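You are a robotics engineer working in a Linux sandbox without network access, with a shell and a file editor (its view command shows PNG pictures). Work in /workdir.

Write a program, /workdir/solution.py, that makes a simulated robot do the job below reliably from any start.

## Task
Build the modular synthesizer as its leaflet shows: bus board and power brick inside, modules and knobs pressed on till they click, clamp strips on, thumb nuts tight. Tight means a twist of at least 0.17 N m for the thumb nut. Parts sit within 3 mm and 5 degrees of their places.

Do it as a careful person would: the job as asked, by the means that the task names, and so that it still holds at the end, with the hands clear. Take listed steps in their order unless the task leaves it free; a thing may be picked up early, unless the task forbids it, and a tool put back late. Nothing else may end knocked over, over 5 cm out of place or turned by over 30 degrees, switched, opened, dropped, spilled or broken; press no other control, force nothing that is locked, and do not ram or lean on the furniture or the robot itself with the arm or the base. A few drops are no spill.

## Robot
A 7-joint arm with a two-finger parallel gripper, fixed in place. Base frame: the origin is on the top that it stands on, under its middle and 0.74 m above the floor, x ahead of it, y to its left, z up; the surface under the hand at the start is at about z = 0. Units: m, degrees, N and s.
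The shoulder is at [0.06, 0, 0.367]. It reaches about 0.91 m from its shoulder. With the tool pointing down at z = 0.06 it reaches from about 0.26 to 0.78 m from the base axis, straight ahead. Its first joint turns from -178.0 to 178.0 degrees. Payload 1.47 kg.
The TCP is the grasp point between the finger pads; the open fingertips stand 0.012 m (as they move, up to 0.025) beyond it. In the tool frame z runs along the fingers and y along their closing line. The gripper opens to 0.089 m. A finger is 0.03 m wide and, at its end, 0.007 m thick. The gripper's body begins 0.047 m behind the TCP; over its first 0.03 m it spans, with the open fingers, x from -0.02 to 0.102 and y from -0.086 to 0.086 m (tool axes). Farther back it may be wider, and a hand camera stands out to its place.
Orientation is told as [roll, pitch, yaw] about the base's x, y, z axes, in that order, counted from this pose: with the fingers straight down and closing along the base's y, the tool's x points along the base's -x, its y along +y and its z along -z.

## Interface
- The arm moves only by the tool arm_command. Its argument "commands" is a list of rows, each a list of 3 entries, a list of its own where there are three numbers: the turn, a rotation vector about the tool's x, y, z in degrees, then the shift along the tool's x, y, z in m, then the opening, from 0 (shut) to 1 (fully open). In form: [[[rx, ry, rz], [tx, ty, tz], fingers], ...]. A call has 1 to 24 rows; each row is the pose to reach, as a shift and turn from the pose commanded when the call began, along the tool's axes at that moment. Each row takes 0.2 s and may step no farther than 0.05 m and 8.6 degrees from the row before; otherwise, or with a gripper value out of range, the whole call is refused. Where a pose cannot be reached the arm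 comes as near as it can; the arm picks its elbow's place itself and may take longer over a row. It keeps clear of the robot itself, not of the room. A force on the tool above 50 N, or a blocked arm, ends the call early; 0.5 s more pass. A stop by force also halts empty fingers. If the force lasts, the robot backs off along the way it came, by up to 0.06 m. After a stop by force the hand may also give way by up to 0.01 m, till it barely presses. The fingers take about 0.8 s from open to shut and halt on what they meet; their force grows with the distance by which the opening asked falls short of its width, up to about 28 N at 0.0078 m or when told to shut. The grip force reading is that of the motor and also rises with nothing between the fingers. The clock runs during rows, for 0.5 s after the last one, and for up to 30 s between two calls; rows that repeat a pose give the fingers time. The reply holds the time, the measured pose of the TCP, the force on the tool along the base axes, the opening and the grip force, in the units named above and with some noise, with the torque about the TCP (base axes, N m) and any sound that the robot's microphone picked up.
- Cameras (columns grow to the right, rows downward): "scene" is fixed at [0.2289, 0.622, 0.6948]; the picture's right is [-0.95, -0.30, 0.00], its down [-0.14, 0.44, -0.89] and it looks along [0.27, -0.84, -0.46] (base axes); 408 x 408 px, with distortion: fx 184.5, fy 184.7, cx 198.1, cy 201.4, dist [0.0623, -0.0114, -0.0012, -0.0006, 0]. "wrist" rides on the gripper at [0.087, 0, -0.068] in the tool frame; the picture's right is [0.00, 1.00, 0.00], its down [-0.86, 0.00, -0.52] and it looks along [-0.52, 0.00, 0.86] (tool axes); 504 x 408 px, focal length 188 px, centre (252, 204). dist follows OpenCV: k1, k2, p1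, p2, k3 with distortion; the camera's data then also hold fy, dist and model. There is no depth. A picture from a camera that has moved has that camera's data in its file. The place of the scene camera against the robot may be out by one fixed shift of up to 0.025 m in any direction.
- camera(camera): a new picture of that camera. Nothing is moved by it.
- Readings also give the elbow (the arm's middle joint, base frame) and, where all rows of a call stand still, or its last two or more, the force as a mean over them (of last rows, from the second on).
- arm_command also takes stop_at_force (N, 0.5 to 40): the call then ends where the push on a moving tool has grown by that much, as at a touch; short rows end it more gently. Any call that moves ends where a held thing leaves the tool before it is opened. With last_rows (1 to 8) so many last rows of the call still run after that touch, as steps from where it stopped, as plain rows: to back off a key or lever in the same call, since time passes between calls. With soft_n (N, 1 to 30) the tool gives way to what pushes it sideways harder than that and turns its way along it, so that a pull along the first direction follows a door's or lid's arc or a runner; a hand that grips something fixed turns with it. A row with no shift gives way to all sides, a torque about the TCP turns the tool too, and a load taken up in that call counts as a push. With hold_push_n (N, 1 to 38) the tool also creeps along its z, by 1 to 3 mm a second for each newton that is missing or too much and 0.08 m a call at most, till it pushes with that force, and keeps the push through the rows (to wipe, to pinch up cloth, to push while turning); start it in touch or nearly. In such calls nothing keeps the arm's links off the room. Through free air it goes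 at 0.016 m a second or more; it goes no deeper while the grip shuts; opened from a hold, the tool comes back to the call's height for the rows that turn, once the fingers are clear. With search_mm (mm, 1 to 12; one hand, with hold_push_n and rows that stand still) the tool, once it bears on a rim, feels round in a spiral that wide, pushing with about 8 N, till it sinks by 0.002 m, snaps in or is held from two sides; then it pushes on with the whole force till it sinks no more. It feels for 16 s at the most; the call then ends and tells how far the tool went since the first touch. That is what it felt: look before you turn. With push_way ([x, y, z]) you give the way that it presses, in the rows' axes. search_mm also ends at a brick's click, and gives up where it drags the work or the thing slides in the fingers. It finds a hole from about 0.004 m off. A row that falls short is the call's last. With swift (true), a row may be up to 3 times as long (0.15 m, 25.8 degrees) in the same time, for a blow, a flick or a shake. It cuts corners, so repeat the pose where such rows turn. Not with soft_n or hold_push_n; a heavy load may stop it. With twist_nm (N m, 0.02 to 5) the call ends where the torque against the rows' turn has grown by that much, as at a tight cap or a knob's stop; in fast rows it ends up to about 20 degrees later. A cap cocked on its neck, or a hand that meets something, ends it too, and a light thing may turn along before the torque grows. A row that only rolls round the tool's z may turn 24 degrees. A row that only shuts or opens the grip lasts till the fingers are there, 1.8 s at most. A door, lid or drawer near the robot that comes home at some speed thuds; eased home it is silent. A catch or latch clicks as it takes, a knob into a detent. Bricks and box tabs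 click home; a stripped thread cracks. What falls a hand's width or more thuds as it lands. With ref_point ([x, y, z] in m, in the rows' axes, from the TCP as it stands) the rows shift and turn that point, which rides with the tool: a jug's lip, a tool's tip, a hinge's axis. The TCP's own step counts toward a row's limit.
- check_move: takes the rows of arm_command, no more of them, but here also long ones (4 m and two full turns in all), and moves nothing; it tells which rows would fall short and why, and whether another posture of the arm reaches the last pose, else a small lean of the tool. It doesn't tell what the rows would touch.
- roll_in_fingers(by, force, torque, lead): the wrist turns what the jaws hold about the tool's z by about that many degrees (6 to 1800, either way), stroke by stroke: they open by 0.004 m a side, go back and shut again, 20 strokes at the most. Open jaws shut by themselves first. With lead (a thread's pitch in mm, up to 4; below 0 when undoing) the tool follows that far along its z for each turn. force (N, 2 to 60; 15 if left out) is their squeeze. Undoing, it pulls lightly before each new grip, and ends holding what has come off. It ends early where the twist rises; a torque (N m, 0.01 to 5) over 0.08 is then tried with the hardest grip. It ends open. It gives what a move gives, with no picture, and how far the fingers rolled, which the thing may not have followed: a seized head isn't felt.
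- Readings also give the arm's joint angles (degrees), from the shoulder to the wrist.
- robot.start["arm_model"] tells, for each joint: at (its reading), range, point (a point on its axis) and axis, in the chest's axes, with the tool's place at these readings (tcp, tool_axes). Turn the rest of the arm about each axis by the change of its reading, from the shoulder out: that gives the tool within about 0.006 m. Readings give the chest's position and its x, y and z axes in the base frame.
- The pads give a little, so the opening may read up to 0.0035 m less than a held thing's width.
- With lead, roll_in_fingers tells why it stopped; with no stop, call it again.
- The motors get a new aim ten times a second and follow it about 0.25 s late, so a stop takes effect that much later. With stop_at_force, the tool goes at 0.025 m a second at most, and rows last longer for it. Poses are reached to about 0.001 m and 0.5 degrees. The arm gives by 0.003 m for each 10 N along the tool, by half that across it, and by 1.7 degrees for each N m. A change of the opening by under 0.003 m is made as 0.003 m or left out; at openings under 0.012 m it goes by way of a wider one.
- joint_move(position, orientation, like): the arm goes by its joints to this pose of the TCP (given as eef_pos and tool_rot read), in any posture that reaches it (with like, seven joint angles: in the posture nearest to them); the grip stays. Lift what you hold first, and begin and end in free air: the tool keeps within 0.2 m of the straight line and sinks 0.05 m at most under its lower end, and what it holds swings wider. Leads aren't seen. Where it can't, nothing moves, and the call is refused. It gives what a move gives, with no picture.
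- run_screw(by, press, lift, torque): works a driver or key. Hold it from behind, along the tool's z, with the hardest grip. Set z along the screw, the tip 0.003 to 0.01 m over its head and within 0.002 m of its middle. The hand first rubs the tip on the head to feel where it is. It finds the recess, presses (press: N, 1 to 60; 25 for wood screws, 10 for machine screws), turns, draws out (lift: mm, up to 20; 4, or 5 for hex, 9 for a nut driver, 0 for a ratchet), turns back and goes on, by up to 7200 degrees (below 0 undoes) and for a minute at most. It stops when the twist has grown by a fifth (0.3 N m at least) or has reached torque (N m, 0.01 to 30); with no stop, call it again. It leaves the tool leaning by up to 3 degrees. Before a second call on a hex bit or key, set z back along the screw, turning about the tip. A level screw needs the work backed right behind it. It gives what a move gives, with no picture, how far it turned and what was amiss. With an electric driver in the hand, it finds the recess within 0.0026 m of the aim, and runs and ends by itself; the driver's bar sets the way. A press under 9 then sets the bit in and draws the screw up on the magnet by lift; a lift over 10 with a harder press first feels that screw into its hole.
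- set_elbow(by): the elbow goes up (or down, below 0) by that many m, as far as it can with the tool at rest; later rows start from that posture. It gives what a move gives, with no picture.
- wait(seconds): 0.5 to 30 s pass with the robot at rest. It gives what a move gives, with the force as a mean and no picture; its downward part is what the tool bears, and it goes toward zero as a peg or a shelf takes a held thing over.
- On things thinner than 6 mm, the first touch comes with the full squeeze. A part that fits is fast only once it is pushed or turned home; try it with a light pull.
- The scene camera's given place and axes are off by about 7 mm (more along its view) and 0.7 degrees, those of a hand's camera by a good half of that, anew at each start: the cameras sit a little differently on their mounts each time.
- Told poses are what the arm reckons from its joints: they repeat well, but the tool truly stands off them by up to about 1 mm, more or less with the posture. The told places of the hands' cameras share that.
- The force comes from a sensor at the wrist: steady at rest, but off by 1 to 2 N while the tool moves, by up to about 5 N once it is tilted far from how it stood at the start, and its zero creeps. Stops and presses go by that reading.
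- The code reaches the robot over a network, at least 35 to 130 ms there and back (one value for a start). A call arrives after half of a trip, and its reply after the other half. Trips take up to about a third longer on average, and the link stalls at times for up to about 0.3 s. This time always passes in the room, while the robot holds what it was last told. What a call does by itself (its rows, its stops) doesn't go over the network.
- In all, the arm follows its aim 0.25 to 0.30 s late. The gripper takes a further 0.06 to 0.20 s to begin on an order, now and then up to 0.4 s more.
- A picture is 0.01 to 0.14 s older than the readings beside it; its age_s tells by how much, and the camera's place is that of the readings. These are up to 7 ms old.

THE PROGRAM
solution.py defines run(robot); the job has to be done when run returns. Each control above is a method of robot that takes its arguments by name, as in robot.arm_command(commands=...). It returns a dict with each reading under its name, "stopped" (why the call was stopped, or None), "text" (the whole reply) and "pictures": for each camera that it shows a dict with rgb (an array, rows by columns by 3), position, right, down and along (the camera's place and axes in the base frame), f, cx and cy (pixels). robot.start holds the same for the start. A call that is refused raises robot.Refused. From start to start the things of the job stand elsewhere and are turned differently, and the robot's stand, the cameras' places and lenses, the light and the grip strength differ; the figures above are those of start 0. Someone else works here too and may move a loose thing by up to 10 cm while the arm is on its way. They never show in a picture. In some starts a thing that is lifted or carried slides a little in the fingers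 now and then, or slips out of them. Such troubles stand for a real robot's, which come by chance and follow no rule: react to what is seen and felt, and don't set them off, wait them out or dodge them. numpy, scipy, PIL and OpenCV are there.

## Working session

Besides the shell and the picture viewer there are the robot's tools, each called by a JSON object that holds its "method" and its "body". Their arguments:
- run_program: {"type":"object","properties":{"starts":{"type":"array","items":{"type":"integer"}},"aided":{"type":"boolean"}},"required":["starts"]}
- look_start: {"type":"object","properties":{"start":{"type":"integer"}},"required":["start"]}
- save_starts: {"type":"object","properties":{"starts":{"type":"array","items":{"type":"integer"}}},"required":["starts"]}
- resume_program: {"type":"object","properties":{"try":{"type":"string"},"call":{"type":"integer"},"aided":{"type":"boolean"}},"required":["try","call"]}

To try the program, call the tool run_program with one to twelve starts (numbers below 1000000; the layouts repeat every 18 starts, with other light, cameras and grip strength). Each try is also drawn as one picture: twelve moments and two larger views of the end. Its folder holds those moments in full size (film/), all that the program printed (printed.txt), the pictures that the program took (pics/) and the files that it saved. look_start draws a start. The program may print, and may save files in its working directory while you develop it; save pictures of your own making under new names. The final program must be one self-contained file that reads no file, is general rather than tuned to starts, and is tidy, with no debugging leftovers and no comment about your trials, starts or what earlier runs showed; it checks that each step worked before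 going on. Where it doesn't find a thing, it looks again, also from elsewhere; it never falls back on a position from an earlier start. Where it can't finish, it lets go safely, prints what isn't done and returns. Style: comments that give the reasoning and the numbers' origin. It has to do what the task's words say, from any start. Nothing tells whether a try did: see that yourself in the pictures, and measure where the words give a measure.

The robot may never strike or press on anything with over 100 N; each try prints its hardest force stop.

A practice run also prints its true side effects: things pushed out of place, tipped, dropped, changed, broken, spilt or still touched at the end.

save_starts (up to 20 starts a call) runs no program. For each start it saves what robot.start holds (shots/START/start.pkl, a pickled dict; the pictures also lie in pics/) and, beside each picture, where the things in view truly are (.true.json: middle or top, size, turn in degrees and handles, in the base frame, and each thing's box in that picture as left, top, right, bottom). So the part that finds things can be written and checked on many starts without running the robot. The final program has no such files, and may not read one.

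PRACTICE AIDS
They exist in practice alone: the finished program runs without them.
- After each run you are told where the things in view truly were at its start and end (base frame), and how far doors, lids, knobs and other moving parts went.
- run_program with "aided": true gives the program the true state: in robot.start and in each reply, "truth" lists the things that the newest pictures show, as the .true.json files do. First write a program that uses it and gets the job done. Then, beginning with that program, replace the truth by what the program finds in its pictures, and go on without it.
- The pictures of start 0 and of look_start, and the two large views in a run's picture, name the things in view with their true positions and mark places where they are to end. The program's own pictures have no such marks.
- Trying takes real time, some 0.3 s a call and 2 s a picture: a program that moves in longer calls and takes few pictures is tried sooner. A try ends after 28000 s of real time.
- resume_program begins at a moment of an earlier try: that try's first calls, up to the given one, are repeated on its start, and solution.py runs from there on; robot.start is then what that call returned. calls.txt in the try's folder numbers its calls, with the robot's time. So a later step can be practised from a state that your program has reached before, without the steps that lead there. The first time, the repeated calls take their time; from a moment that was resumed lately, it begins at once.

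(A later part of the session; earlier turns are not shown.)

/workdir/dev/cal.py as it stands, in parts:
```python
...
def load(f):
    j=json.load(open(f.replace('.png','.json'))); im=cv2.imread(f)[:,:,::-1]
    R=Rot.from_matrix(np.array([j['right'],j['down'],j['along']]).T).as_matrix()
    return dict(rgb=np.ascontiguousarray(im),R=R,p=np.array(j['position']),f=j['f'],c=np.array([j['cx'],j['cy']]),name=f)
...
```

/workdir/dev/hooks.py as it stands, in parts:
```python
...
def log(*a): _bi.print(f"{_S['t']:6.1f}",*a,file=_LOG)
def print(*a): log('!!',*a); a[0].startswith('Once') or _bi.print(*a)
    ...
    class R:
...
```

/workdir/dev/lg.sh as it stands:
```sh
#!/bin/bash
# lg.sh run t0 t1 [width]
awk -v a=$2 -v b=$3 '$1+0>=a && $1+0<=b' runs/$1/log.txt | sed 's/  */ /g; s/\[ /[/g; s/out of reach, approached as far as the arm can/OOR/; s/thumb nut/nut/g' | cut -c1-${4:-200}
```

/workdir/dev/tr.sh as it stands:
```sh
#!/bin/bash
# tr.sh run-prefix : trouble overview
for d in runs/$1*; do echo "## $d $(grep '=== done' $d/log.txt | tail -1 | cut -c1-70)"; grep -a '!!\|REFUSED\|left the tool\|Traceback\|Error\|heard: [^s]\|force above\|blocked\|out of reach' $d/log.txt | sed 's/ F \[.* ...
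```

{"method": "run_program", "body": {"starts": [101,102,103,104,105,106,107,108,109,110,111,112]}}

```text
start 101: the program ran to its end; ended at 1464 s after 412 calls; force stops 0; side effects: none; picture: runs/027_start101/film.png
truly, at the start (base frame, m): synthesizer case middle [0.467, -0.15, 0.034], turned 136.0 degrees; bus board middle [0.611, -0.005, 0.025], turned 135.0 degrees; power brick middle [0.741, -0.209, 0.013], turned -138.0 degrees; clamp strip middle [0.572, -0.044, 0.022], turned 135.0 degrees; clamp strip middle [0.539, -0.077, 0.022], turned 135.0 degrees; red oscillator module middle [0.776, -0.28, 0.026], turned 135.0 degrees; blue filter module middle [0.676, -0.38, 0.026], turned 135.0 degrees; yellow envelope module middle [0.622, -0.327, 0.026], turned 135.0 degrees; white mixer module middle [0.83, -0.334, 0.026], turned 135.0 degrees; green delay module middle [0.73, -0.434, 0.026], turned 135.0 degrees; thumb nut middle [0.309, -0.033, 0.011], turned 135.0 degrees; thumb nut middle [0.274, 0.002, 0.011], turned 135.0 degrees; thumb nut middle [0.238, 0.037, 0.011], turned 135.0 degrees; thumb nut middle [0.203, 0.073, 0.011], turned 135.0 degrees; encoder knob middle [0.387, 0.045, 0.013], turned 135.0 degrees; encoder knob middle [0.351, 0.08, 0.013], turned 135.0 degrees
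truly, at the end (base frame, m): synthesizer case middle [0.464, -0.151, 0.034], turned 135.0 degrees; power brick middle [0.482, -0.132, 0.017], turned -45.0 degrees; clamp strip middle [0.423, -0.192, 0.054], turned 135.0 degrees; clamp strip middle [0.506, -0.11, 0.053], turned 135.0 degrees; red oscillator module middle [0.521, -0.209, 0.05], turned 135.0 degrees; blue filter module middle [0.493, -0.18, 0.05], turned 135.0 degrees; yellow envelope module middle [0.464, -0.151, 0.05], turned 135.0 degrees; white mixer module middle [0.406, -0.093, 0.05], turned 135.0 degrees; green delay module middle [0.435, -0.122, 0.05], turned 135.0 degrees; thumb nut middle [0.337, -0.105, 0.064], turned 88.0 degrees; thumb nut middle [0.509, -0.278, 0.064], turned 34.0 degrees; thumb nut middle [0.591, -0.196, 0.064], turned 103.0 degrees; thumb nut middle [0.419, -0.023, 0.064], turned 89.0 degrees; encoder knob middle [0.383, -0.116, 0.06], turned 45.0 degrees; encoder knob middle [0.412, -0.145, 0.06], turned 166.0 degrees; encoder knob middle [0.469, -0.203, 0.06], turned 165.0 degrees
The synthesizer is built.

start 102: the program ran to its end; ended at 1641 s after 474 calls; force stops 0; side effects: none; picture: runs/027_start102/film.png
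truly, at the start (base frame, m): synthesizer case middle [0.22, -0.35, 0.034], turned 90.0 degrees; bus board middle [0.509, -0.474, 0.01], turned 83.0 degrees; power brick middle [0.323, -0.547, 0.013], turned 0.0 degrees; clamp strip middle [0.406, -0.352, 0.022], turned 94.0 degrees; clamp strip middle [0.359, -0.355, 0.022], turned 94.0 degrees; red oscillator module middle [0.351, -0.647, 0.026], turned 90.0 degrees; blue filter module middle [0.209, -0.647, 0.026], turned 90.0 degrees; yellow envelope module middle [0.087, -0.597, 0.022], turned 174.0 degrees; white mixer module middle [0.351, -0.723, 0.026], turned 90.0 degrees; green delay module middle [0.209, -0.723, 0.026], turned 90.0 degrees; thumb nut middle [0.195, -0.142, 0.011], turned 90.0 degrees; thumb nut middle [0.195, -0.092, 0.011], turned 90.0 degrees; thumb nut middle [0.195, -0.042, 0.011], turned 90.0 degrees; thumb nut middle [0.195, 0.008, 0.011], turned 90.0 degrees; encoder knob middle [0.305, -0.142, 0.013], turned 90.0 degrees; encoder knob middle [0.305, -0.092, 0.013], turned 90.0 degrees
truly, at the end (base frame, m): synthesizer case middle [0.215, -0.349, 0.034], turned 91.0 degrees; bus board middle [0.189, -0.35, 0.019], turned 91.0 degrees; power brick middle [0.241, -0.348, 0.017], turned 91.0 degrees; clamp strip middle [0.157, -0.35, 0.053], turned 91.0 degrees; clamp strip middle [0.274, -0.349, 0.053], turned 91.0 degrees; red oscillator module middle [0.216, -0.431, 0.05], turned 91.0 degrees; blue filter module middle [0.216, -0.39, 0.05], turned 90.0 degrees; yellow envelope module middle [0.215, -0.349, 0.05], turned 91.0 degrees; white mixer module middle [0.214, -0.267, 0.05], turned 91.0 degrees; green delay module middle [0.215, -0.308, 0.05], turned 91.0 degrees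; thumb nut middle [0.275, -0.47, 0.064], turned -19.0 degrees; thumb nut middle [0.272, -0.226, 0.064], turned -37.0 degrees; thumb nut middle [0.159, -0.472, 0.064], turned 4.0 degrees; thumb nut middle [0.156, -0.228, 0.064], turned 24.0 degrees; encoder knob middle [0.181, -0.268, 0.06], turned -165.0 degrees; encoder knob middle [0.182, -0.349, 0.06], turned 105.0 degrees
The synthesizer is built.

start 103: the program ran to its end; ended at 1487 s after 419 calls; force stops 0; side effects: none; picture: runs/027_start103/film.png
truly, at the start (base frame, m): synthesizer case middle [0.474, -0.163, 0.034], turned 135.0 degrees; bus board middle [0.678, 0.009, 0.015], turned -47.0 degrees; power brick middle [0.737, -0.225, 0.013], turned 62.0 degrees; clamp strip middle [0.6, -0.049, 0.022], turned 133.0 degrees; clamp strip middle [0.566, -0.081, 0.022], turned 133.0 degrees; red oscillator module middle [0.776, -0.28, 0.026], turned 135.0 degrees; blue filter module middle [0.676, -0.38, 0.026], turned 135.0 degrees; yellow envelope module middle [0.622, -0.327, 0.026], turned 135.0 degrees; white mixer module middle [0.83, -0.334, 0.026], turned 135.0 degrees; green delay module middle [0.73, -0.434, 0.026], turned 135.0 degrees; thumb nut middle [0.296, -0.039, 0.011], turned 128.0 degrees; thumb nut middle [0.265, 0.0, 0.011], turned 128.0 degrees; thumb nut middle [0.235, 0.04, 0.011], turned 128.0 degrees; thumb nut middle [0.204, 0.079, 0.011], turned 128.0 degrees; encoder knob middle [0.383, 0.028, 0.013], turned 128.0 degrees; encoder knob middle [0.352, 0.068, 0.013], turned 128.0 degrees
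truly, at the end (base frame, m): synthesizer case middle [0.472, -0.164, 0.034], turned 136.0 degrees; bus board middle [0.455, -0.183, 0.019], turned 136.0 degrees; power brick middle [0.49, -0.145, 0.017], turned 136.0 degrees; clamp strip middle [0.513, -0.123, 0.053], turned 136.0 degrees; clamp strip middle [0.433, -0.207, 0.053], turned 136.0 degrees; red oscillator module middle [0.531, -0.221, 0.05], turned 136.0 degrees; blue filter module middle [0.502, -0.193, 0.05], turned 136.0 degrees; yellow envelope module middle [0.472, -0.164, 0.05], turned 136.0 degrees; white mixer module middle [0.413, -0.108, 0.05], turned 136.0 degrees; green delay module middle [0.443, -0.136, 0.05], turned 136.0 degrees; thumb nut middle [0.424, -0.038, 0.064], turned 84.0 degrees; thumb nut middle [0.6, -0.207, 0.064], turned 80.0 degrees; thumb nut middle [0.344, -0.122, 0.064], turned 65.0 degrees; thumb nut middle [0.52, -0.291, 0.064], turned 75.0 degrees; encoder knob middle [0.391, -0.132, 0.06], turned 36.0 degrees; encoder knob middle [0.42, -0.16, 0.06], turned 159.0 degrees
The synthesizer is built.

start 104: the program ran to its end; ended at 1520 s after 440 calls; force stops 1, the hardest at 52 N; side effects: none; picture: runs/027_start104/film.png
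truly, at the start (base frame, m): synthesizer case middle [0.22, -0.35, 0.034], turned 90.0 degrees; bus board middle [0.488, -0.42, 0.019], turned -95.0 degrees; power brick middle [0.392, -0.581, 0.013], turned 133.0 degrees; clamp strip middle [0.401, -0.373, 0.022], turned 92.0 degrees; clamp strip middle [0.354, -0.374, 0.022], turned 92.0 degrees; red oscillator module middle [0.351, -0.647, 0.026], turned 90.0 degrees; blue filter module middle [0.209, -0.647, 0.026], turned 90.0 degrees; yellow envelope module middle [0.209, -0.571, 0.026], turned 90.0 degrees; white mixer module middle [0.351, -0.723, 0.026], turned 90.0 degrees; green delay module middle [0.209, -0.723, 0.026], turned 90.0 degrees; thumb nut middle [0.195, -0.142, 0.011], turned 90.0 degrees; thumb nut middle [0.195, -0.092, 0.011], turned 90.0 degrees; encoder knob middle [0.305, -0.142, 0.013], turned 90.0 degrees; encoder knob middle [0.305, -0.092, 0.013], turned 90.0 degrees; encoder knob middle [0.25, -0.092, 0.013], turned 90.0 degrees; encoder knob middle [0.305, -0.042, 0.013], turned 90.0 degrees
truly, at the end (base frame, m): synthesizer case middle [0.205, -0.334, 0.034], turned 88.0 degrees; bus board middle [0.179, -0.334, 0.019], turned 88.0 degrees; power brick middle [0.231, -0.335, 0.017], turned -92.0 degrees; clamp strip middle [0.147, -0.333, 0.053], turned 88.0 degrees; clamp strip middle [0.263, -0.337, 0.053], turned 88.0 degrees; red oscillator module middle [0.202, -0.416, 0.05], turned 88.0 degrees; blue filter module middle [0.203, -0.375, 0.05], turned 88.0 degrees; yellow envelope module middle [0.205, -0.334, 0.05], turned 88.0 degrees; white mixer module middle [0.207, -0.252, 0.05], turned 88.0 degrees; green delay module middle [0.206, -0.293, 0.05], turned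 88.0 degrees; thumb nut middle [0.143, -0.454, 0.064], turned -64.0 degrees; thumb nut middle [0.267, -0.214, 0.064], turned 12.0 degrees; thumb nut middle [0.259, -0.458, 0.064], turned -4.0 degrees; thumb nut middle [0.151, -0.21, 0.064], turned 40.0 degrees; encoder knob middle [0.174, -0.251, 0.06], turned -167.0 degrees; encoder knob middle [0.173, -0.292, 0.06], turned 103.0 degrees
The synthesizer is built.

start 105: the program ran to its end; ended at 1466 s after 428 calls; force stops 0; side effects: none; picture: runs/027_start105/film.png
truly, at the start (base frame, m): synthesizer case middle [0.474, -0.163, 0.034], turned 135.0 degrees; bus board middle [0.741, -0.105, 0.016], turned -41.0 degrees; power brick middle [0.699, -0.23, 0.013], turned -171.0 degrees; clamp strip middle [0.613, -0.052, 0.022], turned 139.0 degrees; clamp strip middle [0.582, -0.088, 0.022], turned 139.0 degrees; red oscillator module middle [0.776, -0.28, 0.026], turned 135.0 degrees; blue filter module middle [0.676, -0.38, 0.026], turned 135.0 degrees; yellow envelope module middle [0.605, -0.332, 0.026], turned 132.0 degrees; white mixer module middle [0.83, -0.334, 0.026], turned 135.0 degrees; green delay module middle [0.73, -0.434, 0.026], turned 135.0 degrees; thumb nut middle [0.299, -0.043, 0.011], turned 133.0 degrees; thumb nut middle [0.265, -0.007, 0.011], turned 133.0 degrees; thumb nut middle [0.231, 0.03, 0.011], turned 133.0 degrees; thumb nut middle [0.197, 0.067, 0.011], turned 133.0 degrees; encoder knob middle [0.38, 0.031, 0.013], turned 133.0 degrees; encoder knob middle [0.346, 0.068, 0.013], turned 133.0 degrees
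truly, at the end (base frame, m): synthesizer case middle [0.472, -0.163, 0.034], turned 135.0 degrees; bus board middle [0.454, -0.182, 0.019], turned -45.0 degrees; power brick middle [0.491, -0.145, 0.017], turned -45.0 degrees; clamp strip middle [0.432, -0.205, 0.053], turned 136.0 degrees; clamp strip middle [0.514, -0.122, 0.053], turned 135.0 degrees; red oscillator module middle [0.53, -0.221, 0.05], turned 135.0 degrees; blue filter module middle [0.501, -0.192, 0.05], turned 135.0 degrees; yellow envelope module middle [0.472, -0.163, 0.05], turned 135.0 degrees; white mixer module middle [0.414, -0.106, 0.05], turned 136.0 degrees; green delay module middle [0.443, -0.135, 0.05], turned 135.0 degrees; thumb nut middle [0.345, -0.119, 0.064], turned 122.0 degrees; thumb nut middle [0.6, -0.208, 0.064], turned 86.0 degrees; thumb nut middle [0.518, -0.29, 0.064], turned 73.0 degrees; thumb nut middle [0.426, -0.036, 0.064], turned 90.0 degrees; encoder knob middle [0.391, -0.129, 0.06], turned 42.0 degrees; encoder knob middle [0.495, -0.14, 0.06], turned 163.0 degrees
The synthesizer is built.

start 106: the program ran to its end; ended at 1476 s after 408 calls; force stops 0; side effects: none; picture: runs/027_start106/film.png
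truly, at the start (base frame, m): synthesizer case middle [0.474, -0.163, 0.034], turned 135.0 degrees; bus board middle [0.632, 0.019, 0.025], turned 131.0 degrees; power brick middle [0.722, -0.227, 0.013], turned 135.0 degrees; clamp strip middle [0.591, -0.017, 0.022], turned 131.0 degrees; clamp strip middle [0.555, -0.048, 0.022], turned 131.0 degrees; red oscillator module middle [0.776, -0.28, 0.026], turned 135.0 degrees; blue filter module middle [0.676, -0.38, 0.026], turned 135.0 degrees; yellow envelope module middle [0.622, -0.327, 0.026], turned 135.0 degrees; white mixer module middle [0.83, -0.334, 0.026], turned 135.0 degrees; green delay module middle [0.73, -0.434, 0.026], turned 135.0 degrees; thumb nut middle [0.309, -0.033, 0.011], turned 135.0 degrees; thumb nut middle [0.274, 0.002, 0.011], turned 135.0 degrees; encoder knob middle [0.387, 0.045, 0.013], turned 135.0 degrees; encoder knob middle [0.351, 0.08, 0.013], turned 135.0 degrees; encoder knob middle [0.313, 0.041, 0.013], turned 135.0 degrees; encoder knob middle [0.316, 0.115, 0.013], turned 135.0 degrees
truly, at the end (base frame, m): synthesizer case middle [0.471, -0.161, 0.034], turned 135.0 degrees; bus board middle [0.453, -0.18, 0.019], turned 134.0 degrees; power brick middle [0.49, -0.143, 0.017], turned 135.0 degrees; clamp strip middle [0.43, -0.203, 0.053], turned 134.0 degrees; clamp strip middle [0.513, -0.121, 0.053], turned 134.0 degrees; red oscillator module middle [0.528, -0.219, 0.05], turned 134.0 degrees; blue filter module middle [0.499, -0.19, 0.05], turned 134.0 degrees; yellow envelope module middle [0.471, -0.161, 0.05], turned 134.0 degrees; white mixer module middle [0.414, -0.103, 0.05], turned 134.0 degrees; green delay module middle [0.442, -0.132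, 0.05], turned 134.0 degrees; thumb nut middle [0.598, -0.208, 0.064], turned 118.0 degrees; thumb nut middle [0.515, -0.289, 0.064], turned 32.0 degrees; thumb nut middle [0.427, -0.034, 0.064], turned 76.0 degrees; thumb nut middle [0.344, -0.115, 0.064], turned 100.0 degrees; encoder knob middle [0.419, -0.155, 0.06], turned -150.0 degrees; encoder knob middle [0.39, -0.126, 0.06], turned -15.0 degrees
The synthesizer is built.

start 107: the program ran to its end; ended at 1560 s after 431 calls; force stops 0; side effects: none; picture: runs/027_start107/film.png
truly, at the start (base frame, m): synthesizer case middle [0.474, -0.163, 0.034], turned 135.0 degrees; bus board middle [0.634, 0.018, 0.025], turned 135.0 degrees; power brick middle [0.748, -0.196, 0.013], turned 82.0 degrees; clamp strip middle [0.595, -0.021, 0.022], turned 135.0 degrees; clamp strip middle [0.562, -0.054, 0.022], turned 135.0 degrees; red oscillator module middle [0.776, -0.28, 0.026], turned 135.0 degrees; blue filter module middle [0.676, -0.38, 0.026], turned 135.0 degrees; yellow envelope module middle [0.622, -0.327, 0.026], turned 135.0 degrees; white mixer module middle [0.83, -0.334, 0.026], turned 135.0 degrees; green delay module middle [0.73, -0.434, 0.026], turned 135.0 degrees; thumb nut middle [0.309, -0.033, 0.011], turned 135.0 degrees; thumb nut middle [0.274, 0.002, 0.011], turned 135.0 degrees; thumb nut middle [0.238, 0.038, 0.011], turned 135.0 degrees; thumb nut middle [0.203, 0.073, 0.011], turned 135.0 degrees; encoder knob middle [0.387, 0.045, 0.013], turned 135.0 degrees; encoder knob middle [0.351, 0.08, 0.013], turned 135.0 degrees
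truly, at the end (base frame, m): synthesizer case middle [0.468, -0.163, 0.034], turned 135.0 degrees; bus board middle [0.451, -0.181, 0.019], turned 135.0 degrees; power brick middle [0.487, -0.145, 0.017], turned 134.0 degrees; clamp strip middle [0.428, -0.204, 0.053], turned 135.0 degrees; clamp strip middle [0.51, -0.122, 0.054], turned 135.0 degrees; red oscillator module middle [0.526, -0.221, 0.05], turned 135.0 degrees; blue filter module middle [0.497, -0.192, 0.05], turned 135.0 degrees; yellow envelope module middle [0.468, -0.163, 0.05], turned 135.0 degrees; white mixer module middle [0.411, -0.105, 0.05], turned 134.0 degrees; green delay module middle [0.44, -0.134, 0.05], turned 135.0 degrees; thumb nut middle [0.341, -0.117, 0.064], turned 101.0 degrees; thumb nut middle [0.513, -0.29, 0.064], turned 42.0 degrees; thumb nut middle [0.595, -0.209, 0.064], turned 78.0 degrees; thumb nut middle [0.424, -0.036, 0.065], turned 95.0 degrees; encoder knob middle [0.387, -0.128, 0.06], turned 44.0 degrees; encoder knob middle [0.416, -0.157, 0.06], turned 164.0 degrees
The synthesizer is built.

start 108: the program ran to its end; ended at 1487 s after 432 calls; force stops 0; side effects: none; picture: runs/027_start108/film.png
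truly, at the start (base frame, m): synthesizer case middle [0.474, -0.163, 0.034], turned 135.0 degrees; bus board middle [0.68, 0.005, 0.016], turned -38.0 degrees; power brick middle [0.711, -0.249, 0.013], turned -166.0 degrees; clamp strip middle [0.608, -0.056, 0.022], turned 142.0 degrees; clamp strip middle [0.579, -0.093, 0.022], turned 142.0 degrees; red oscillator module middle [0.776, -0.28, 0.026], turned 135.0 degrees; blue filter module middle [0.676, -0.38, 0.026], turned 135.0 degrees; yellow envelope module middle [0.622, -0.327, 0.026], turned 135.0 degrees; white mixer module middle [0.83, -0.334, 0.026], turned 135.0 degrees; green delay module middle [0.73, -0.434, 0.026], turned 135.0 degrees; thumb nut middle [0.309, -0.033, 0.011], turned 135.0 degrees; thumb nut middle [0.274, 0.002, 0.011], turned 135.0 degrees; thumb nut middle [0.238, 0.038, 0.011], turned 135.0 degrees; thumb nut middle [0.203, 0.073, 0.011], turned 135.0 degrees; encoder knob middle [0.387, 0.045, 0.013], turned 135.0 degrees; encoder knob middle [0.351, 0.08, 0.013], turned 135.0 degrees
truly, at the end (base frame, m): synthesizer case middle [0.47, -0.162, 0.034], turned 134.0 degrees; bus board middle [0.452, -0.179, 0.019], turned 134.0 degrees; power brick middle [0.489, -0.144, 0.017], turned -46.0 degrees; clamp strip middle [0.511, -0.121, 0.053], turned 135.0 degrees; clamp strip middle [0.429, -0.203, 0.053], turned 135.0 degrees; red oscillator module middle [0.527, -0.22, 0.05], turned 134.0 degrees; blue filter module middle [0.499, -0.191, 0.05], turned 135.0 degrees; yellow envelope module middle [0.47, -0.162, 0.05], turned 135.0 degrees; white mixer module middle [0.413, -0.103, 0.05], turned 134.0 degrees; green delay module middle [0.442, -0.132, 0.05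], turned 134.0 degrees; thumb nut middle [0.426, -0.034, 0.064], turned 16.0 degrees; thumb nut middle [0.343, -0.115, 0.064], turned 41.0 degrees; thumb nut middle [0.597, -0.208, 0.064], turned 102.0 degrees; thumb nut middle [0.514, -0.289, 0.064], turned 102.0 degrees; encoder knob middle [0.389, -0.126, 0.06], turned 45.0 degrees; encoder knob middle [0.418, -0.155, 0.06], turned 165.0 degrees
The synthesizer is built.

start 109: the program ran to its end; ended at 1513 s after 441 calls; force stops 0; side effects: none; picture: runs/027_start109/film.png
truly, at the start (base frame, m): synthesizer case middle [0.474, -0.163, 0.034], turned 135.0 degrees; bus board middle [0.724, -0.042, 0.02], turned 118.0 degrees; power brick middle [0.722, -0.227, 0.013], turned 135.0 degrees; clamp strip middle [0.621, -0.034, 0.022], turned 134.0 degrees; clamp strip middle [0.588, -0.066, 0.022], turned 134.0 degrees; red oscillator module middle [0.776, -0.28, 0.026], turned 135.0 degrees; blue filter module middle [0.676, -0.38, 0.026], turned 135.0 degrees; yellow envelope module middle [0.622, -0.327, 0.026], turned 135.0 degrees; white mixer module middle [0.83, -0.334, 0.026], turned 135.0 degrees; green delay module middle [0.73, -0.434, 0.026], turned 135.0 degrees; thumb nut middle [0.301, -0.031, 0.011], turned 135.0 degrees; thumb nut middle [0.266, 0.005, 0.011], turned 135.0 degrees; thumb nut middle [0.231, 0.041, 0.011], turned 135.0 degrees; thumb nut middle [0.196, 0.076, 0.011], turned 135.0 degrees; encoder knob middle [0.379, 0.046, 0.013], turned 135.0 degrees; encoder knob middle [0.344, 0.082, 0.013], turned 135.0 degrees
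truly, at the end (base frame, m): synthesizer case middle [0.472, -0.164, 0.034], turned 135.0 degrees; bus board middle [0.454, -0.182, 0.019], turned 135.0 degrees; power brick middle [0.49, -0.146, 0.017], turned 135.0 degrees; clamp strip middle [0.513, -0.124, 0.053], turned 135.0 degrees; clamp strip middle [0.431, -0.206, 0.053], turned 135.0 degrees; red oscillator module middle [0.529, -0.222, 0.05], turned 135.0 degrees; blue filter module middle [0.5, -0.193, 0.05], turned 135.0 degrees; yellow envelope module middle [0.472, -0.164, 0.05], turned 135.0 degrees; white mixer module middle [0.414, -0.106, 0.05], turned 135.0 degrees; green delay module middle [0.443, -0.135, 0.05], turned 135.0 degrees; thumb nut middle [0.344, -0.119, 0.064], turned 97.0 degrees; thumb nut middle [0.426, -0.037, 0.064], turned 32.0 degrees; thumb nut middle [0.599, -0.209, 0.064], turned 101.0 degrees; thumb nut middle [0.517, -0.291, 0.064], turned 82.0 degrees; encoder knob middle [0.419, -0.159, 0.06], turned -152.0 degrees; encoder knob middle [0.39, -0.13, 0.06], turned -16.0 degrees
The synthesizer is built.

start 110: the program ran to its end; ended at 1527 s after 426 calls; force stops 0; side effects: none; picture: runs/027_start110/film.png
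truly, at the start (base frame, m): synthesizer case middle [0.44, -0.121, 0.034], turned 134.0 degrees; bus board middle [0.642, 0.032, 0.022], turned 117.0 degrees; power brick middle [0.701, -0.207, 0.013], turned 128.0 degrees; clamp strip middle [0.572, -0.017, 0.022], turned 131.0 degrees; clamp strip middle [0.537, -0.048, 0.022], turned 131.0 degrees; red oscillator module middle [0.749, -0.266, 0.026], turned 128.0 degrees; blue filter module middle [0.636, -0.353, 0.026], turned 128.0 degrees; yellow envelope module middle [0.59, -0.293, 0.026], turned 128.0 degrees; white mixer module middle [0.795, -0.327, 0.026], turned 128.0 degrees; green delay module middle [0.683, -0.413, 0.026], turned 128.0 degrees; thumb nut middle [0.274, 0.002, 0.011], turned 135.0 degrees; thumb nut middle [0.238, 0.038, 0.011], turned 135.0 degrees; thumb nut middle [0.203, 0.073, 0.011], turned 135.0 degrees; thumb nut middle [0.168, 0.108, 0.011], turned 135.0 degrees; encoder knob middle [0.351, 0.08, 0.013], turned 135.0 degrees; encoder knob middle [0.316, 0.115, 0.013], turned 135.0 degrees
truly, at the end (base frame, m): synthesizer case middle [0.433, -0.125, 0.034], turned 134.0 degrees; bus board middle [0.415, -0.143, 0.019], turned -46.0 degrees; power brick middle [0.451, -0.107, 0.017], turned 134.0 degrees; clamp strip middle [0.392, -0.166, 0.053], turned 134.0 degrees; clamp strip middle [0.474, -0.086, 0.053], turned 134.0 degrees; red oscillator module middle [0.49, -0.184, 0.05], turned 134.0 degrees; blue filter module middle [0.461, -0.155, 0.05], turned 134.0 degrees; yellow envelope module middle [0.433, -0.125, 0.05], turned 134.0 degrees; white mixer module middle [0.376, -0.067, 0.05], turned 134.0 degrees; green delay module middle [0.404, -0.096, 0.05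], turned 134.0 degrees; thumb nut middle [0.39, 0.003, 0.064], turned -31.0 degrees; thumb nut middle [0.476, -0.253, 0.064], turned 14.0 degrees; thumb nut middle [0.559, -0.172, 0.064], turned 88.0 degrees; thumb nut middle [0.306, -0.078, 0.064], turned 84.0 degrees; encoder knob middle [0.352, -0.09, 0.06], turned 44.0 degrees; encoder knob middle [0.381, -0.119, 0.06], turned 149.0 degrees
The synthesizer is built.

start 111: the program ran to its end; ended at 236 s after 110 calls; force stops 0; side effects: none; picture: runs/027_start111/film.png
truly, at the start (base frame, m): synthesizer case middle [0.474, -0.163, 0.034], turned 135.0 degrees; bus board middle [0.64, -0.013, 0.025], turned 132.0 degrees; power brick middle [0.747, -0.216, 0.013], turned 120.0 degrees; clamp strip middle [0.599, -0.05, 0.022], turned 132.0 degrees; clamp strip middle [0.564, -0.082, 0.022], turned 132.0 degrees; red oscillator module middle [0.776, -0.28, 0.026], turned 135.0 degrees; blue filter module middle [0.676, -0.38, 0.026], turned 135.0 degrees; yellow envelope module middle [0.622, -0.327, 0.026], turned 135.0 degrees; white mixer module middle [0.83, -0.334, 0.026], turned 135.0 degrees; green delay module middle [0.73, -0.434, 0.026], turned 135.0 degrees; thumb nut middle [0.308, -0.035, 0.011], turned 136.0 degrees; thumb nut middle [0.272, -0.001, 0.011], turned 136.0 degrees; thumb nut middle [0.236, 0.034, 0.011], turned 136.0 degrees; thumb nut middle [0.2, 0.068, 0.011], turned 136.0 degrees; encoder knob middle [0.384, 0.044, 0.013], turned 136.0 degrees; encoder knob middle [0.348, 0.079, 0.013], turned 136.0 degrees
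truly, at the end (base frame, m): synthesizer case middle [0.474, -0.163, 0.034], turned 135.0 degrees; bus board middle [0.456, -0.182, 0.019], turned 135.0 degrees; clamp strip middle [0.599, -0.05, 0.022], turned 132.0 degrees; clamp strip middle [0.564, -0.082, 0.022], turned 132.0 degrees; red oscillator module middle [0.532, -0.22, 0.05], turned 135.0 degrees; blue filter module middle [0.503, -0.192, 0.05], turned 135.0 degrees; yellow envelope module middle [0.474, -0.163, 0.05], turned 135.0 degrees; white mixer module middle [0.83, -0.334, 0.026], turned 135.0 degrees; green delay module middle [0.731, -0.434, 0.026], turned 135.0 degrees; thumb nut middle [0.308, -0.035, 0.011], turned 136.0 degrees; thumb nut middle [0.272, -0.001, 0.011], turned 136.0 degrees; thumb nut middle [0.236, 0.034, 0.011], turned 136.0 degrees; thumb nut middle [0.2, 0.068, 0.011], turned 136.0 degrees; encoder knob middle [0.384, 0.044, 0.013], turned 136.0 degrees; encoder knob middle [0.348, 0.079, 0.013], turned 136.0 degrees; encoder knob middle [0.31, 0.039, 0.013], turned 136.0 degrees
Stopped: the green module could not be fitted.
Not fitted: green module, white module, clamp strip, clamp strip, thumb nut, thumb nut, thumb nut, thumb nut, knob, knob, knob, knob, knob, knob, knob

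start 112: the program ran to its end; ended at 2274 s after 758 calls; force stops 2, the hardest at 53 N; side effects: none; picture: runs/027_start112/film.png
truly, at the start (base frame, m): synthesizer case middle [0.22, -0.35, 0.034], turned 90.0 degrees; bus board middle [0.46, -0.436, 0.017], turned 73.0 degrees; power brick middle [0.346, -0.587, 0.013], turned 11.0 degrees; clamp strip middle [0.404, -0.328, 0.022], turned 87.0 degrees; clamp strip middle [0.357, -0.326, 0.022], turned 87.0 degrees; red oscillator module middle [0.361, -0.653, 0.026], turned 87.0 degrees; blue filter module middle [0.219, -0.647, 0.026], turned 87.0 degrees; yellow envelope module middle [0.045, -0.567, 0.022], turned -161.0 degrees; white mixer module middle [0.357, -0.729, 0.026], turned 87.0 degrees; green delay module middle [0.215, -0.723, 0.026], turned 87.0 degrees; thumb nut middle [0.195, -0.142, 0.011], turned 90.0 degrees; thumb nut middle [0.195, -0.092, 0.011], turned 90.0 degrees; thumb nut middle [0.195, -0.042, 0.011], turned 90.0 degrees; thumb nut middle [0.195, 0.008, 0.011], turned 90.0 degrees; encoder knob middle [0.305, -0.142, 0.013], turned 90.0 degrees; encoder knob middle [0.305, -0.092, 0.013], turned 90.0 degrees
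truly, at the end (base frame, m): synthesizer case middle [0.213, -0.343, 0.034], turned 90.0 degrees; clamp strip middle [0.155, -0.344, 0.053], turned 90.0 degrees; clamp strip middle [0.271, -0.344, 0.054], turned 90.0 degrees; red oscillator module middle [0.212, -0.424, 0.05], turned 90.0 degrees; blue filter module middle [0.212, -0.384, 0.05], turned 90.0 degrees; yellow envelope module middle [0.213, -0.343, 0.05], turned 90.0 degrees; white mixer module middle [0.213, -0.261, 0.05], turned 90.0 degrees; green delay module middle [0.213, -0.302, 0.05], turned 90.0 degrees; thumb nut middle [0.381, -0.333, 0.013], turned -15.0 degrees; thumb nut middle [0.154, -0.465, 0.064], turned 13.0 degrees; thumb nut middle [0.155, -0.221, 0.064], turned -24.0 degrees; thumb nut middle [0.271, -0.221, 0.065], turned 42.0 degrees; encoder knob middle [0.25, -0.142, 0.013], turned 90.0 degrees; strip rest middle [0.413, -0.328, 0.009], turned 87.0 degrees; knob tray middle [0.25, -0.067, 0.006], turned 90.0 degrees; module tray middle [0.29, -0.65, 0.007], turned 87.0 degrees
Stopped: the thumb nut could not be fitted.
Not fitted: thumb nut, thumb nut, knob, knob, knob, knob, knob, knob, knob
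```

```bash
cd /workdir; dev/tr.sh 027 16
```

```text
## runs/027_start101 1457.2 === done knob [81. 33. 52.] real 2252 cpu 95
 250.3 !! the green module is not where it was.
     x2
1464.4 !! The synthesizer is built.
## runs/027_start102 1635.1 === done knob [81. 33. 52.] real 2414 cpu 152
 89.0 #40 arm_16 [-173.7 -97.5 119.0 y-168.0] stopped in row 4: the held thing left the tool
 90.4 !! the power brick slipped out of the fingers.
 127.0 !! the red module is not where it was.
 305.7 !! the white module is not where it was.
     x2
1641.2 !! The synthesizer is built.
## runs/027_start103 1481.1 === done knob [81. 33. 52.] real 2301 cpu 88
1487.3 !! The synthesizer is built.
## runs/027_start104 1514.0 === done knob [81. 33. 52.] real 2305 cpu 104
 351.7 !! the white module is not where it was.
1037.2 REFUSED joint_move was refused: it found no way there; nothing moved
1520.3 !! The synthesizer is built.
## runs/027_start105 1459.0 === done knob [81. 33. 52.] real 2206 cpu 93
 299.1 !! the white module is not where it was.
     x2
1466.3 !! The synthesizer is built.
## runs/027_start106 1469.7 === done knob [81. 33. 52.] real 2213 cpu 87
1475.6 !! The synthesizer is built.
## runs/027_start107 1552.5 === done knob [81. 33. 52.] real 2384 cpu 115
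 185.8 #90 arm_10 [-160.8 -3.3 140.0 y90.3 T0.4] stopped in row 4: the held thing left the tool
 187.2 !! the yellow module slipped out of the fingers.
 466.0 #205 arm_16 [269.6 3.5 118.7 y-142.1 T17.8] stopped in row 4: the held thing left the tool
 467.4 !! the thumb nut slipped out of the fingers.
1560.0 !! The synthesizer is built.
## runs/027_start108 1481.1 === done knob [81. 33. 52.] real 2234 cpu 101
 654.0 !! the thumb nut is not where it was.
 668.6 #235 arm_16 [283.6 2.8 119.7 y-129.4 T17.6] stopped in row 4: the held thing left the tool
 670.0 !! the thumb nut slipped out of the fingers.
1486.6 !! The synthesizer is built.
## runs/027_start109 1507.0 === done knob [81. 33. 52.] real 2264 cpu 115
 81.3 !! the power brick is not where it was.
 297.8 #141 arm_9 [-355.4 -136.4 75.9 y180.0 T31.8] out of reach, approached as far as the arm can: row 3 (row 3: the ar
 299.8 !! the fingers did not get hold of the white module.
 364.1 !! the white module is not where it was.
     x4
1512.8 !! The synthesizer is built.
## runs/027_start110 1520.8 === done knob [81. 33. 52.] real 2368 cpu 96
 614.4 !! the thumb nut is not where it was.
 629.5 #218 arm_16 [281.5 10.4 119.2 y-117.0 T17.2] stopped in row 5: the held thing left the tool
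 630.9 !! the thumb nut slipped out of the fingers.
1527.1 !! The synthesizer is built.
## runs/027_start111  197.4 === done yellow module [ 0.  0. 28.] real 271 cpu 25
 209.6 !! there is no free spot.
     x14
 209.6 !! Stopped: the green module could not be fitted.
 235.9 !! Not fitted: green module, white module, clamp strip, clamp strip, thumb nut, thumb nut, thumb nut, thumb nut, 
## runs/027_start112  815.6 === done thumb nut [122. -58.  58.] real 1160 cpu 73
 998.6 !! the nut does not come tight.
 999.7 REFUSED joint_move was refused: it found no way there; nothing moved
1024.3 !! the thumb nut is not where it was.
1055.6 REFUSED joint_move was refused: it found no way there; nothing moved
1057.8 !! the case has moved.
1061.5 REFUSED joint_move was refused: it found no way there; nothing moved
1077.3 !! the thumb nut is not where it was.
1102.7 !! a pose is out of reach.
1103.9 REFUSED joint_move was refused: it found no way there; nothing moved
1169.0 !! a pose is out of reach.
1217.6 !! the thumb nut is not where it was.
1316.5 !! the thumb nut does not go into its seat.
     x2
1694.0 !! a pose is out of reach.
1735.4 #531 join0 [176.5 167.3 218.3 y-102.6 T24.4] F [2.0, -1.5, -0.7] w 28.8 [-78 -36 -3 167 -12 72 -59] the forearm l
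1861.8 !! a pose is out of reach.
```

```bash
cd /workdir; dev/lg.sh 027_start111 197 240 170 | cut -c1-190 | awk '!/no free spot/ || c++<1' | head -20; echo; dev/lg.sh 027_start112 815 1110 200 | cut -c1-260 | head -70
```

```text
 197.4 #100 arm_1 [-0.1 -0.3 126.0 y90.2] F [0.4, -0.1, 0.3] w 0.0 [13 20 -34 133 21 32 98] 
 197.4 === done yellow module [0. 0. 28.] real 271 cpu 25
 197.4 === install green module [41. 0. 28.] real 271 cpu 25
 201.9 #101 arm_18 [-297.3 7.7 79.1 y177.0 T15.0] F [0.5, -0.5, 0.4] w 0.0 [-25 61 -9 71 12 34 10] 
 201.9 #102 v31 locate
 201.9 confirm gre True 7 [0.95, 0.9] [-372.8 9.0 3.1 y-0.1] moved [0.4 0.1]
 201.9 take gre tool on part [3.8 -0.0 56.0 y180.0 T25.0] open 32 tool [728.0 -431.4 60.0 y-45.4 T25.0]
 204.7 #103 arm_5 [-355.3 8.5 87.9 y-179.7 T24.9] F [0.2, -0.9, -0.4] w 32.1 [-24 69 -13 59 8 29 12] 
 204.7 #104 v32 take
 204.7 confirm gre True 31 [0.68, 0.92] [-372.6 8.5 3.1 y0.1] moved [0.5 0.2]
 208.1 #105 arm_10 [-368.6 8.4 58.8 y-179.7 T24.9] F [0.4, -0.7, -0.7] w 32.1 [-26 78 -13 47 8 32 13] 
 209.6 #106 arm_2 [-368.7 8.6 58.9 y-179.7 T24.9] F [0.4, -0.9, -0.6] w 21.9 [-26 78 -13 47 8 32 13] 
 209.6 !! Once more: there is no free spot.
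 209.6 !! Stopped: the green module could not be fitted.
 231.1 #107 arm_7 [-369.3 8.4 58.9 y-179.7 T24.9] F [0.3, -0.9, 0.5] w 21.9 [-26 78 -13 46 8 32 13] stopped in row 6: TOUCH
 231.1 lowered True off [0.43 -0.34 3.95]
 232.2 #108 arm_2 [-369.3 8.4 58.8 y-179.8 T24.9] F [0.2, -0.9, -0.3] w 27.3 [-26 78 -13 46 8 32 13] 
 234.0 #109 arm_2 [-356.0 8.2 88.5 y-179.8 T24.9] F [0.3, -0.7, -0.1] w 27.3 [-24 69 -13 58 8 29 12] 
 235.9 #110 arm_3 [-355.0 8.5 202.3 y-179.7 T24.9] F [0.3, -0.9, 0.2] w 27.3 [-23 57 -14 62 8 38 12] 
 235.9 !! Not fitted: green module, white module, clamp strip, clamp strip, nut, nut, nut, nut, knob, knob, knob, knob, knob, knob, knob

 815.6 #246 arm_2 [121.4 -55.7 117.5 y175.1 T1.3] F [0.3, 0.1, -0.2] w 32.0 [-3 0 -44 160 3 21 47] 
 815.6 #247 v74 tighten
 815.6 case True 0.77 [217.9 -350.1 0.6 y89.2]
 815.6 sits nut True 0.82 [0.1 0.1 -0.0 y-0.0]
 815.6 === done nut [122. -58. 58.] real 1160 cpu 73
 815.6 === install nut [122. 58. 58.] real 1160 cpu 73
 816.8 #248 arm_1 [121.0 -57.6 163.0 y174.8 T1.3] F [0.4, -0.2, 0.0] w 32.0 [-8 -13 -42 159 -15 32 60] 
 818.7 #249 join0 [349.6 -15.6 169.4 y149.1 T15.1] F [1.4, -0.5, -0.5] w 32.0 [-4 -31 1 172 5 54 115] 
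 820.1 #250 arm_4 [350.4 -15.6 86.2 y149.2 T15.2] F [1.3, -0.4, -0.3] w 32.0 [-2 -6 0 174 10 26 111] 
 820.1 #251 v75 locate
 820.1 confirm thu True 9 [0.76, 0.85] [307.9 26.9 4.6 y-89.2] moved [2.5 0. ]
 820.1 take thu tool on part [3.7 -0.0 32.4 y-0.0 T25.0] open 34 tool [199.1 -42.8 36.4 y-15.0 T25.0]
 825.5 #252 arm_20 [303.6 9.5 65.7 y-103.9 T24.9] F [1.7, -0.7, -0.8] w 34.7 [3 6 -18 168 3 31 -4] 
 825.5 #253 v76 take
 825.5 confirm thu True 75 [0.6, 0.62] [307.0 26.5 4.6 y-104.2] moved [0.9 0. ]
 829.2 #254 arm_10 [306.7 22.8 36.9 y-103.9 T24.9] F [1.8, -0.6, -0.8] w 34.7 [1 15 -13 169 12 22 -9] 
 830.6 #255 arm_2 [306.7 22.5 37.4 y-103.9 T24.9] F [1.6, -0.7, 0.2] w 23.7 [1 15 -13 169 12 22 -9] 
 834.4 #256 arm_16 [117.6 58.4 120.1 y-179.7 T25.1] F [1.6, -0.6, -0.7] w 23.7 [-23 5 -48 152 16 49 6] 
 834.4 #257 v77 aim_at
 834.4 load nut [0.41, 0.77] [-0.54 -0.29 -1.07] [0.04 -0.16 -0.09]
 834.4 case True 0.75 [218.3 -350.2 -0.4 y89.3]
 837.5 #258 arm_12 [117.7 58.4 96.5 y180.0 T25.1] F [1.8, -1.6, -3.8] w 23.7 [-25 13 -44 151 24 47 0] stopped in row 10: TOUCH
 837.5 lowered True off [-0.11 -0.37 1.62]
 843.9 #259 arm_4 hold_p=8 search=4 [117.1 59.0 96.3 y-179.1 T25.7] F [1.3, -0.7, 0.4] w 23.7 [-26 13 -44 151 24 47 -2] the tool went since the first touch: [-0.0008, -0.0004, 0.0001] | stopped in row
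 845.1 #260 arm_2 [117.1 59.0 96.3 y-179.1 T25.7] F [1.4, -0.8, -0.3] w 28.8 [-26 13 -44 151 24 47 -2] 
 846.1 #261 arm_2 [103.5 59.1 125.1 y-179.1 T25.6] F [1.5, -0.6, -0.4] w 28.8 [-25 8 -48 149 17 52 3] 
 846.1 #262 v78 bring
 846.1 case True 0.75 [217.7 -350.3 -0.1 y89.2]
 846.1 sits nut True 0.81 [1.0 0.5 0.1 y-0.0]
 848.6 #263 arm_8 [121.8 57.4 123.8 y-150.0] F [0.3, 0.1, -0.2] w 32.0 [-34 -16 -41 172 -29 23 14] 
 848.6 #264 v79 tighten
 848.6 case True 0.69 [217.9 -349.9 0.1 y89.3]
 851.2 #265 arm_3 [121.8 58.3 91.0 y-150.1] F [0.5, -0.1, 0.0] w 32.0 [-24 -4 -47 173 -15 10 5] 
 912.7 #266 roll0 [121.9 58.7 88.5 y59.6 T0.9] F [0.6, -0.1, -0.2] w 36.0 [-45 -2 -22 172 -3 10 147] fingers rolled: 1050.0 | strokes: 7
 982.1 #267 roll0 [121.5 61.8 86.4 y59.1 T0.6] F [0.4, 0.0, -0.4] w 36.0 [-41 -1 -26 173 -1 8 145] fingers rolled: 1080.0 | strokes: 7
 996.0 #268 roll0 [126.9 65.3 82.4 y149.9 T1.1] F [-2.5, 3.4, 9.7] w 24.0 [-31 -1 -36 175 3 5 51] stops so far: 1, the hardest at 50 N | stopped: the force on the tool passed its limit at 50 N (the re
 997.4 #269 roll0 [127.0 65.7 82.2 y149.6 T1.3] F [-1.4, 1.1, 4.3] w 24.3 [-30 -1 -36 175 4 5 50] stops so far: 2, the hardest at 53 N | stopped: the force on the tool passed its limit at 53 N (the re
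 998.6 #270 arm_2 [127.6 65.7 114.4 y149.6 T1.4] F [0.5, -0.2, -0.5] w 32.0 [-41 -14 -36 175 -25 18 69] stops so far: 2, the hardest at 53 N
 998.6 !! Once more: the nut does not come tight.
 999.7 #271 arm_2 [126.8 66.3 163.6 y149.6 T1.4] F [0.6, -0.1, -0.3] w 32.0 [-45 -32 -31 174 -26 36 70] stops so far: 2, the hardest at 53 N
 999.7 REFUSED joint_move was refused: it found no way there; nothing moved
1002.8 #272 arm_10 [149.1 74.6 240.2 y-155.6 T0.3] F [0.6, -0.3, -0.6] w 32.0 [-23 -66 -44 168 -42 75 35] stops so far: 2, the hardest at 53 N
1002.8 #273 v80 locate
1002.8 confirm thu False [0.38] [121.0 58.1 64.7 y-179.2 T1.1] moved [0. 0.]
1002.8 note thu0.85[130.2 60.6 55.7 y-89.7 T34.2]
1009.5 #274 arm_5 [158.2 83.1 153.3 y-156.7 T15.4] F [1.6, -0.8, -0.4] w 32.0 [-9 -42 -68 165 -44 62 34] stops so far: 2, the hardest at 53 N
1009.5 #275 v81 locate
1009.5 confirm thu/head/ True 80 [0.66, 0.74] [128.5 64.2 62.6 y-89.6] moved [8. 34.2]
1009.5 take thu/head/ tool on part [4.7 -0.0 31.6 y-0.0 T30.0] open 34 tool [157.6 -224.5 93.9 y-60.4 T30.0]
1024.3 #276 arm_6 [110.5 53.7 121.5 y-149.5 T30.3] F [2.0, -1.1, -0.9] w 34.7 [40 -34 -108 143 -36 66 25] stops so far: 2, the hardest at 53 N
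1024.3 #277 v82 take
1024.3 confirm thu True 81 [0.5, 0.73] [127.5 62.8 58.3 y-149.6] moved [4.7 0. ]
1024.3 !! Once more: the nut is not where it was.
1029.6 #278 arm_6 [156.5 79.2 157.9 y-155.7 T15.3] F [1.5, -0.8, -0.4] w 34.7 [-10 -40 -65 165 -41 60 31] stops so far: 2, the hardest at 53 N
1029.6 #279 v83 locate
1029.6 confirm thu True 82 [0.71, 0.77] [127.9 63.3 58.3 y-149.6] moved [0.6 0. ]
1029.6 take thu tool on part [-1.4 0.0 30.6 y-0.0 T10.0] open 34 tool [157.3 -220.4 88.6 y-150.4 T10.0]
1037.4 #280 arm_18 [131.0 57.3 120.7 y120.5 T10.0] F [0.9, -0.2, -0.5] w 34.7 [-24 -17 -44 172 -50 29 129] stops so far: 2, the hardest at 53 N
1037.4 #281 v84 take
1037.4 confirm thu True 83 [0.6, 0.8] [128.7 63.4 58.3 y120.4] moved [0.9 0. ]
1043.4 #282 arm_10 [128.7 62.3 89.1 y120.5 T10.0] F [0.9, -0.4, -0.3] w 34.7 [-24 -3 -46 171 -51 15 130] stops so far: 2, the hardest at 53 N
1044.8 #283 arm_2 [129.0 62.6 89.0 y120.5 T10.0] F [0.5, 0.8, -0.3] w 24.3 [-24 -3 -46 171 -51 15 130] stops so far: 2, the hardest at 53 N
1046.0 #284 arm_3 [128.9 63.0 88.9 y120.6 T10.0] F [2.0, -2.7, -12.1] w 24.3 [-24 -3 -46 171 -52 15 130] stops so far: 2, the hardest at 53 N
1046.8 #285 arm_1 [128.9 62.9 88.9 y120.5 T10.1] F [-3.5, -0.8, 0.3] w 24.3 [-24 -3 -46 171 -52 15 131] stops so far: 2, the hardest at 53 N
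1049.0 #286 arm_2 [128.9 63.0 88.9 y120.5 T10.0] F [0.9, -0.2, -0.4] w 29.1 [-24 -3 -46 171 -52 15 131] stops so far: 2, the hardest at 53 N
1050.0 #287 arm_2 [131.7 56.9 120.9 y120.5 T9.9] F [0.9, -0.3, -0.6] w 29.1 [-25 -17 -44 172 -50 29 129] stops so far: 2, the hardest at 53 N
1054.2 #288 arm_18 [122.5 57.0 123.9 y-150.1] F [0.6, 0.0, -0.4] w 32.3 [-11 -28 -70 170 -55 33 32] stops so far: 2, the hardest at 53 N
1054.2 #289 v85 tighten
1055.6 #290 arm_1 [121.9 57.4 163.3 y-150.1] F [0.7, -0.2, -0.6] w 32.3 [-18 -41 -59 169 -50 47 30] stops so far: 2, the hardest at 53 N
1055.6 REFUSED joint_move was refused: it found no way there; nothing moved
```

```bash
cd /workdir; python3 - <<'E'
import pickle,numpy as np,glob,re
d=pickle.load(open('shots/0/start.pkl','rb')); print(d['arm_model']['range'], d['arm_model']['point'])
rows=[]
for f in sorted(glob.glob('runs/027*/log.txt')+glob.glob('runs/015*/log.txt')):
    prev=None; case=None
    for l in open(f,errors='ignore'):
        m=re.search(r'case True \S+ \[(\S+) (\S+) \S+ y([-\d.]+)',l)
        if m: case=[float(x) for x in m.groups()]
        m=re.search(r'#\d+ (\w+?)_?\d+ (?:\S+=\S+ )*\[(\S+) (\S+) (\S+) y([-\d.]+)[^\]]*\] F \[.*?\] w \S+ \[([^\]]*)\](.*)',l)
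        if not m: continue
        p=np.array([float(x) for x in m.groups()[1:4]]); q=[int(x) for x in m.group(6).split()]
        if m.group(1)=='roll':
            a=np.radians(case[2]); R=np.array([[np.cos(a),-np.sin(a)],[np.sin(a),np.cos(a)]]); b=np.array(case[:2])+R@p[:2]
            rows.append((f[5:17],b.round(),np.hypot(b[0]-60,b[1]).round(),(R@(p-prev[0])[:2]).round(1),round(p[2]-prev[0][2],1),prev[1],q,m.group(7)[:40]))
        prev=p,q
print(len(rows))
for r in rows:
    if np.hypot(*r[3])>1.8 or 'limit' in r[7]: print(*r)
import collections
by=collections.defaultdict(list)
for r in rows: by[int(r[2]//25*25)].append(np.hypot(*r[3]))
for k in sorted(by): print(k,len(by[k]),np.round([np.mean(by[k]),np.max(by[k])],1))
E
```

```text
[[-175.0, 175.0], [-116.0, 118.0], [-175.0, 175.0], [-3.0, 181.0], [-175.0, 175.0], [-95.0, 178.0], [-175.0, 175.0]] [[0.06, 0.0, 0.0], [0.06, 0.0, 0.0], [0.0948, -0.0068, 0.2909], [0.1364, -0.0382, 0.2852], [0.3903, -0.2366, 0.1454], [0.3903, -0.2366, 0.1454], [0.4496, -0.2844, 0.0485]]
236
015_start37/ [ 344. -118.] 307.0 [-2.5  0.3] -2.0 [98, -14, -130, 159, -39, 16, 176] [153, -8, -175, 162, 9, 9, 177]  fingers rolled: 192.0 | strokes: 7 | st
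015_start37/ [ 346. -119.] 309.0 [ 2.1 -1.1] 1.4 [153, -8, -175, 162, 9, 9, 177] [102, -13, -134, 159, -33, 15, 62]  fingers rolled: 110.0 | strokes: 4 | st
015_start43/ [ 154. -226.] 245.0 [-5.4  3.2] -6.0 [-43, -2, -25, 173, 1, 9, 141] [-34, 0, -33, 172, 4, 9, 34]  fingers rolled: 790.0 | strokes: 7 | st
015_start53/ [ 600. -208.] 579.0 [-1.6 -1.3] -0.5 [14, 50, -41, 99, 42, 47, 160] [-31, 41, 11, 102, -13, 38, -75]  fingers rolled: 206.0 | strokes: 5 | st
027_start102 [ 274. -227.] 312.0 [-1.6 -0.9] -2.9 [-16, 7, -27, 160, 15, 14, -12] [14, 13, -52, 159, 41, 16, 149]  fingers rolled: 1080.0 | strokes: 7
027_start104 [ 157. -227.] 247.0 [-4.   1.9] -6.3 [-44, -2, -23, 173, -2, 9, 146] [-41, 0, -26, 174, 1, 6, 154]  fingers rolled: 910.0 | strokes: 6
027_start104 [ 154. -221.] 240.0 [-3.4  5.2] 0.5 [-41, 0, -26, 174, 1, 6, 154] [-43, -1, -25, 175, -4, 6, 83]  stops so far: 1, the hardest at 52 N | 
027_start104 [ 151. -213.] 231.0 [-3.1  8.6] 3.6 [-43, -1, -25, 175, -4, 6, 83] [-30, -4, -44, 176, -20, 8, -19]  stops so far: 1, the hardest at 52 N | 
027_start105 [ 344. -118.] 308.0 [-1.8 -1.2] -2.7 [4, 6, -24, 161, 9, 14, -14] [32, 10, -47, 160, 30, 15, 152]  fingers rolled: 1080.0 | strokes: 7
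027_start106 [427. -36.] 369.0 [-2.5 -0.5] -2.7 [41, 18, -41, 148, 34, 22, -30] [46, 21, -46, 147, 43, 23, 144]  fingers rolled: 1080.0 | strokes: 7
027_start108 [ 345. -115.] 307.0 [-1.   3.8] -5.4 [23, 7, -41, 161, 20, 14, -7] [44, 14, -55, 159, 41, 17, 160]  fingers rolled: 1080.0 | strokes: 7
027_start110 [ 560. -171.] 528.0 [-1.2 -1.5] -2.6 [-23, 33, 4, 114, -5, 33, 0] [16, 41, -37, 112, 39, 40, 151]  fingers rolled: 1080.0 | strokes: 7
027_start112 [ 158. -228.] 248.0 [-3.1 -0.4] -2.1 [-45, -2, -22, 172, -3, 10, 147] [-41, -1, -26, 173, -1, 8, 145]  fingers rolled: 1080.0 | strokes: 7
027_start112 [ 154. -222.] 241.0 [-3.4  5.4] -4.0 [-41, -1, -26, 173, -1, 8, 145] [-31, -1, -36, 175, 3, 5, 51]  stops so far: 1, the hardest at 50 N | 
225 11 [3.7 9.1]
250 5 [0.7 1.6]
275 6 [0.9 1.5]
300 52 [0.9 3.9]
325 3 [0.8 1.2]
350 45 [0.7 2.5]
475 18 [0.8 1.5]
500 6 [1.  1.7]
525 48 [0.7 1.9]
550 10 [0.7 1.6]
575 32 [0.6 2.1]
```

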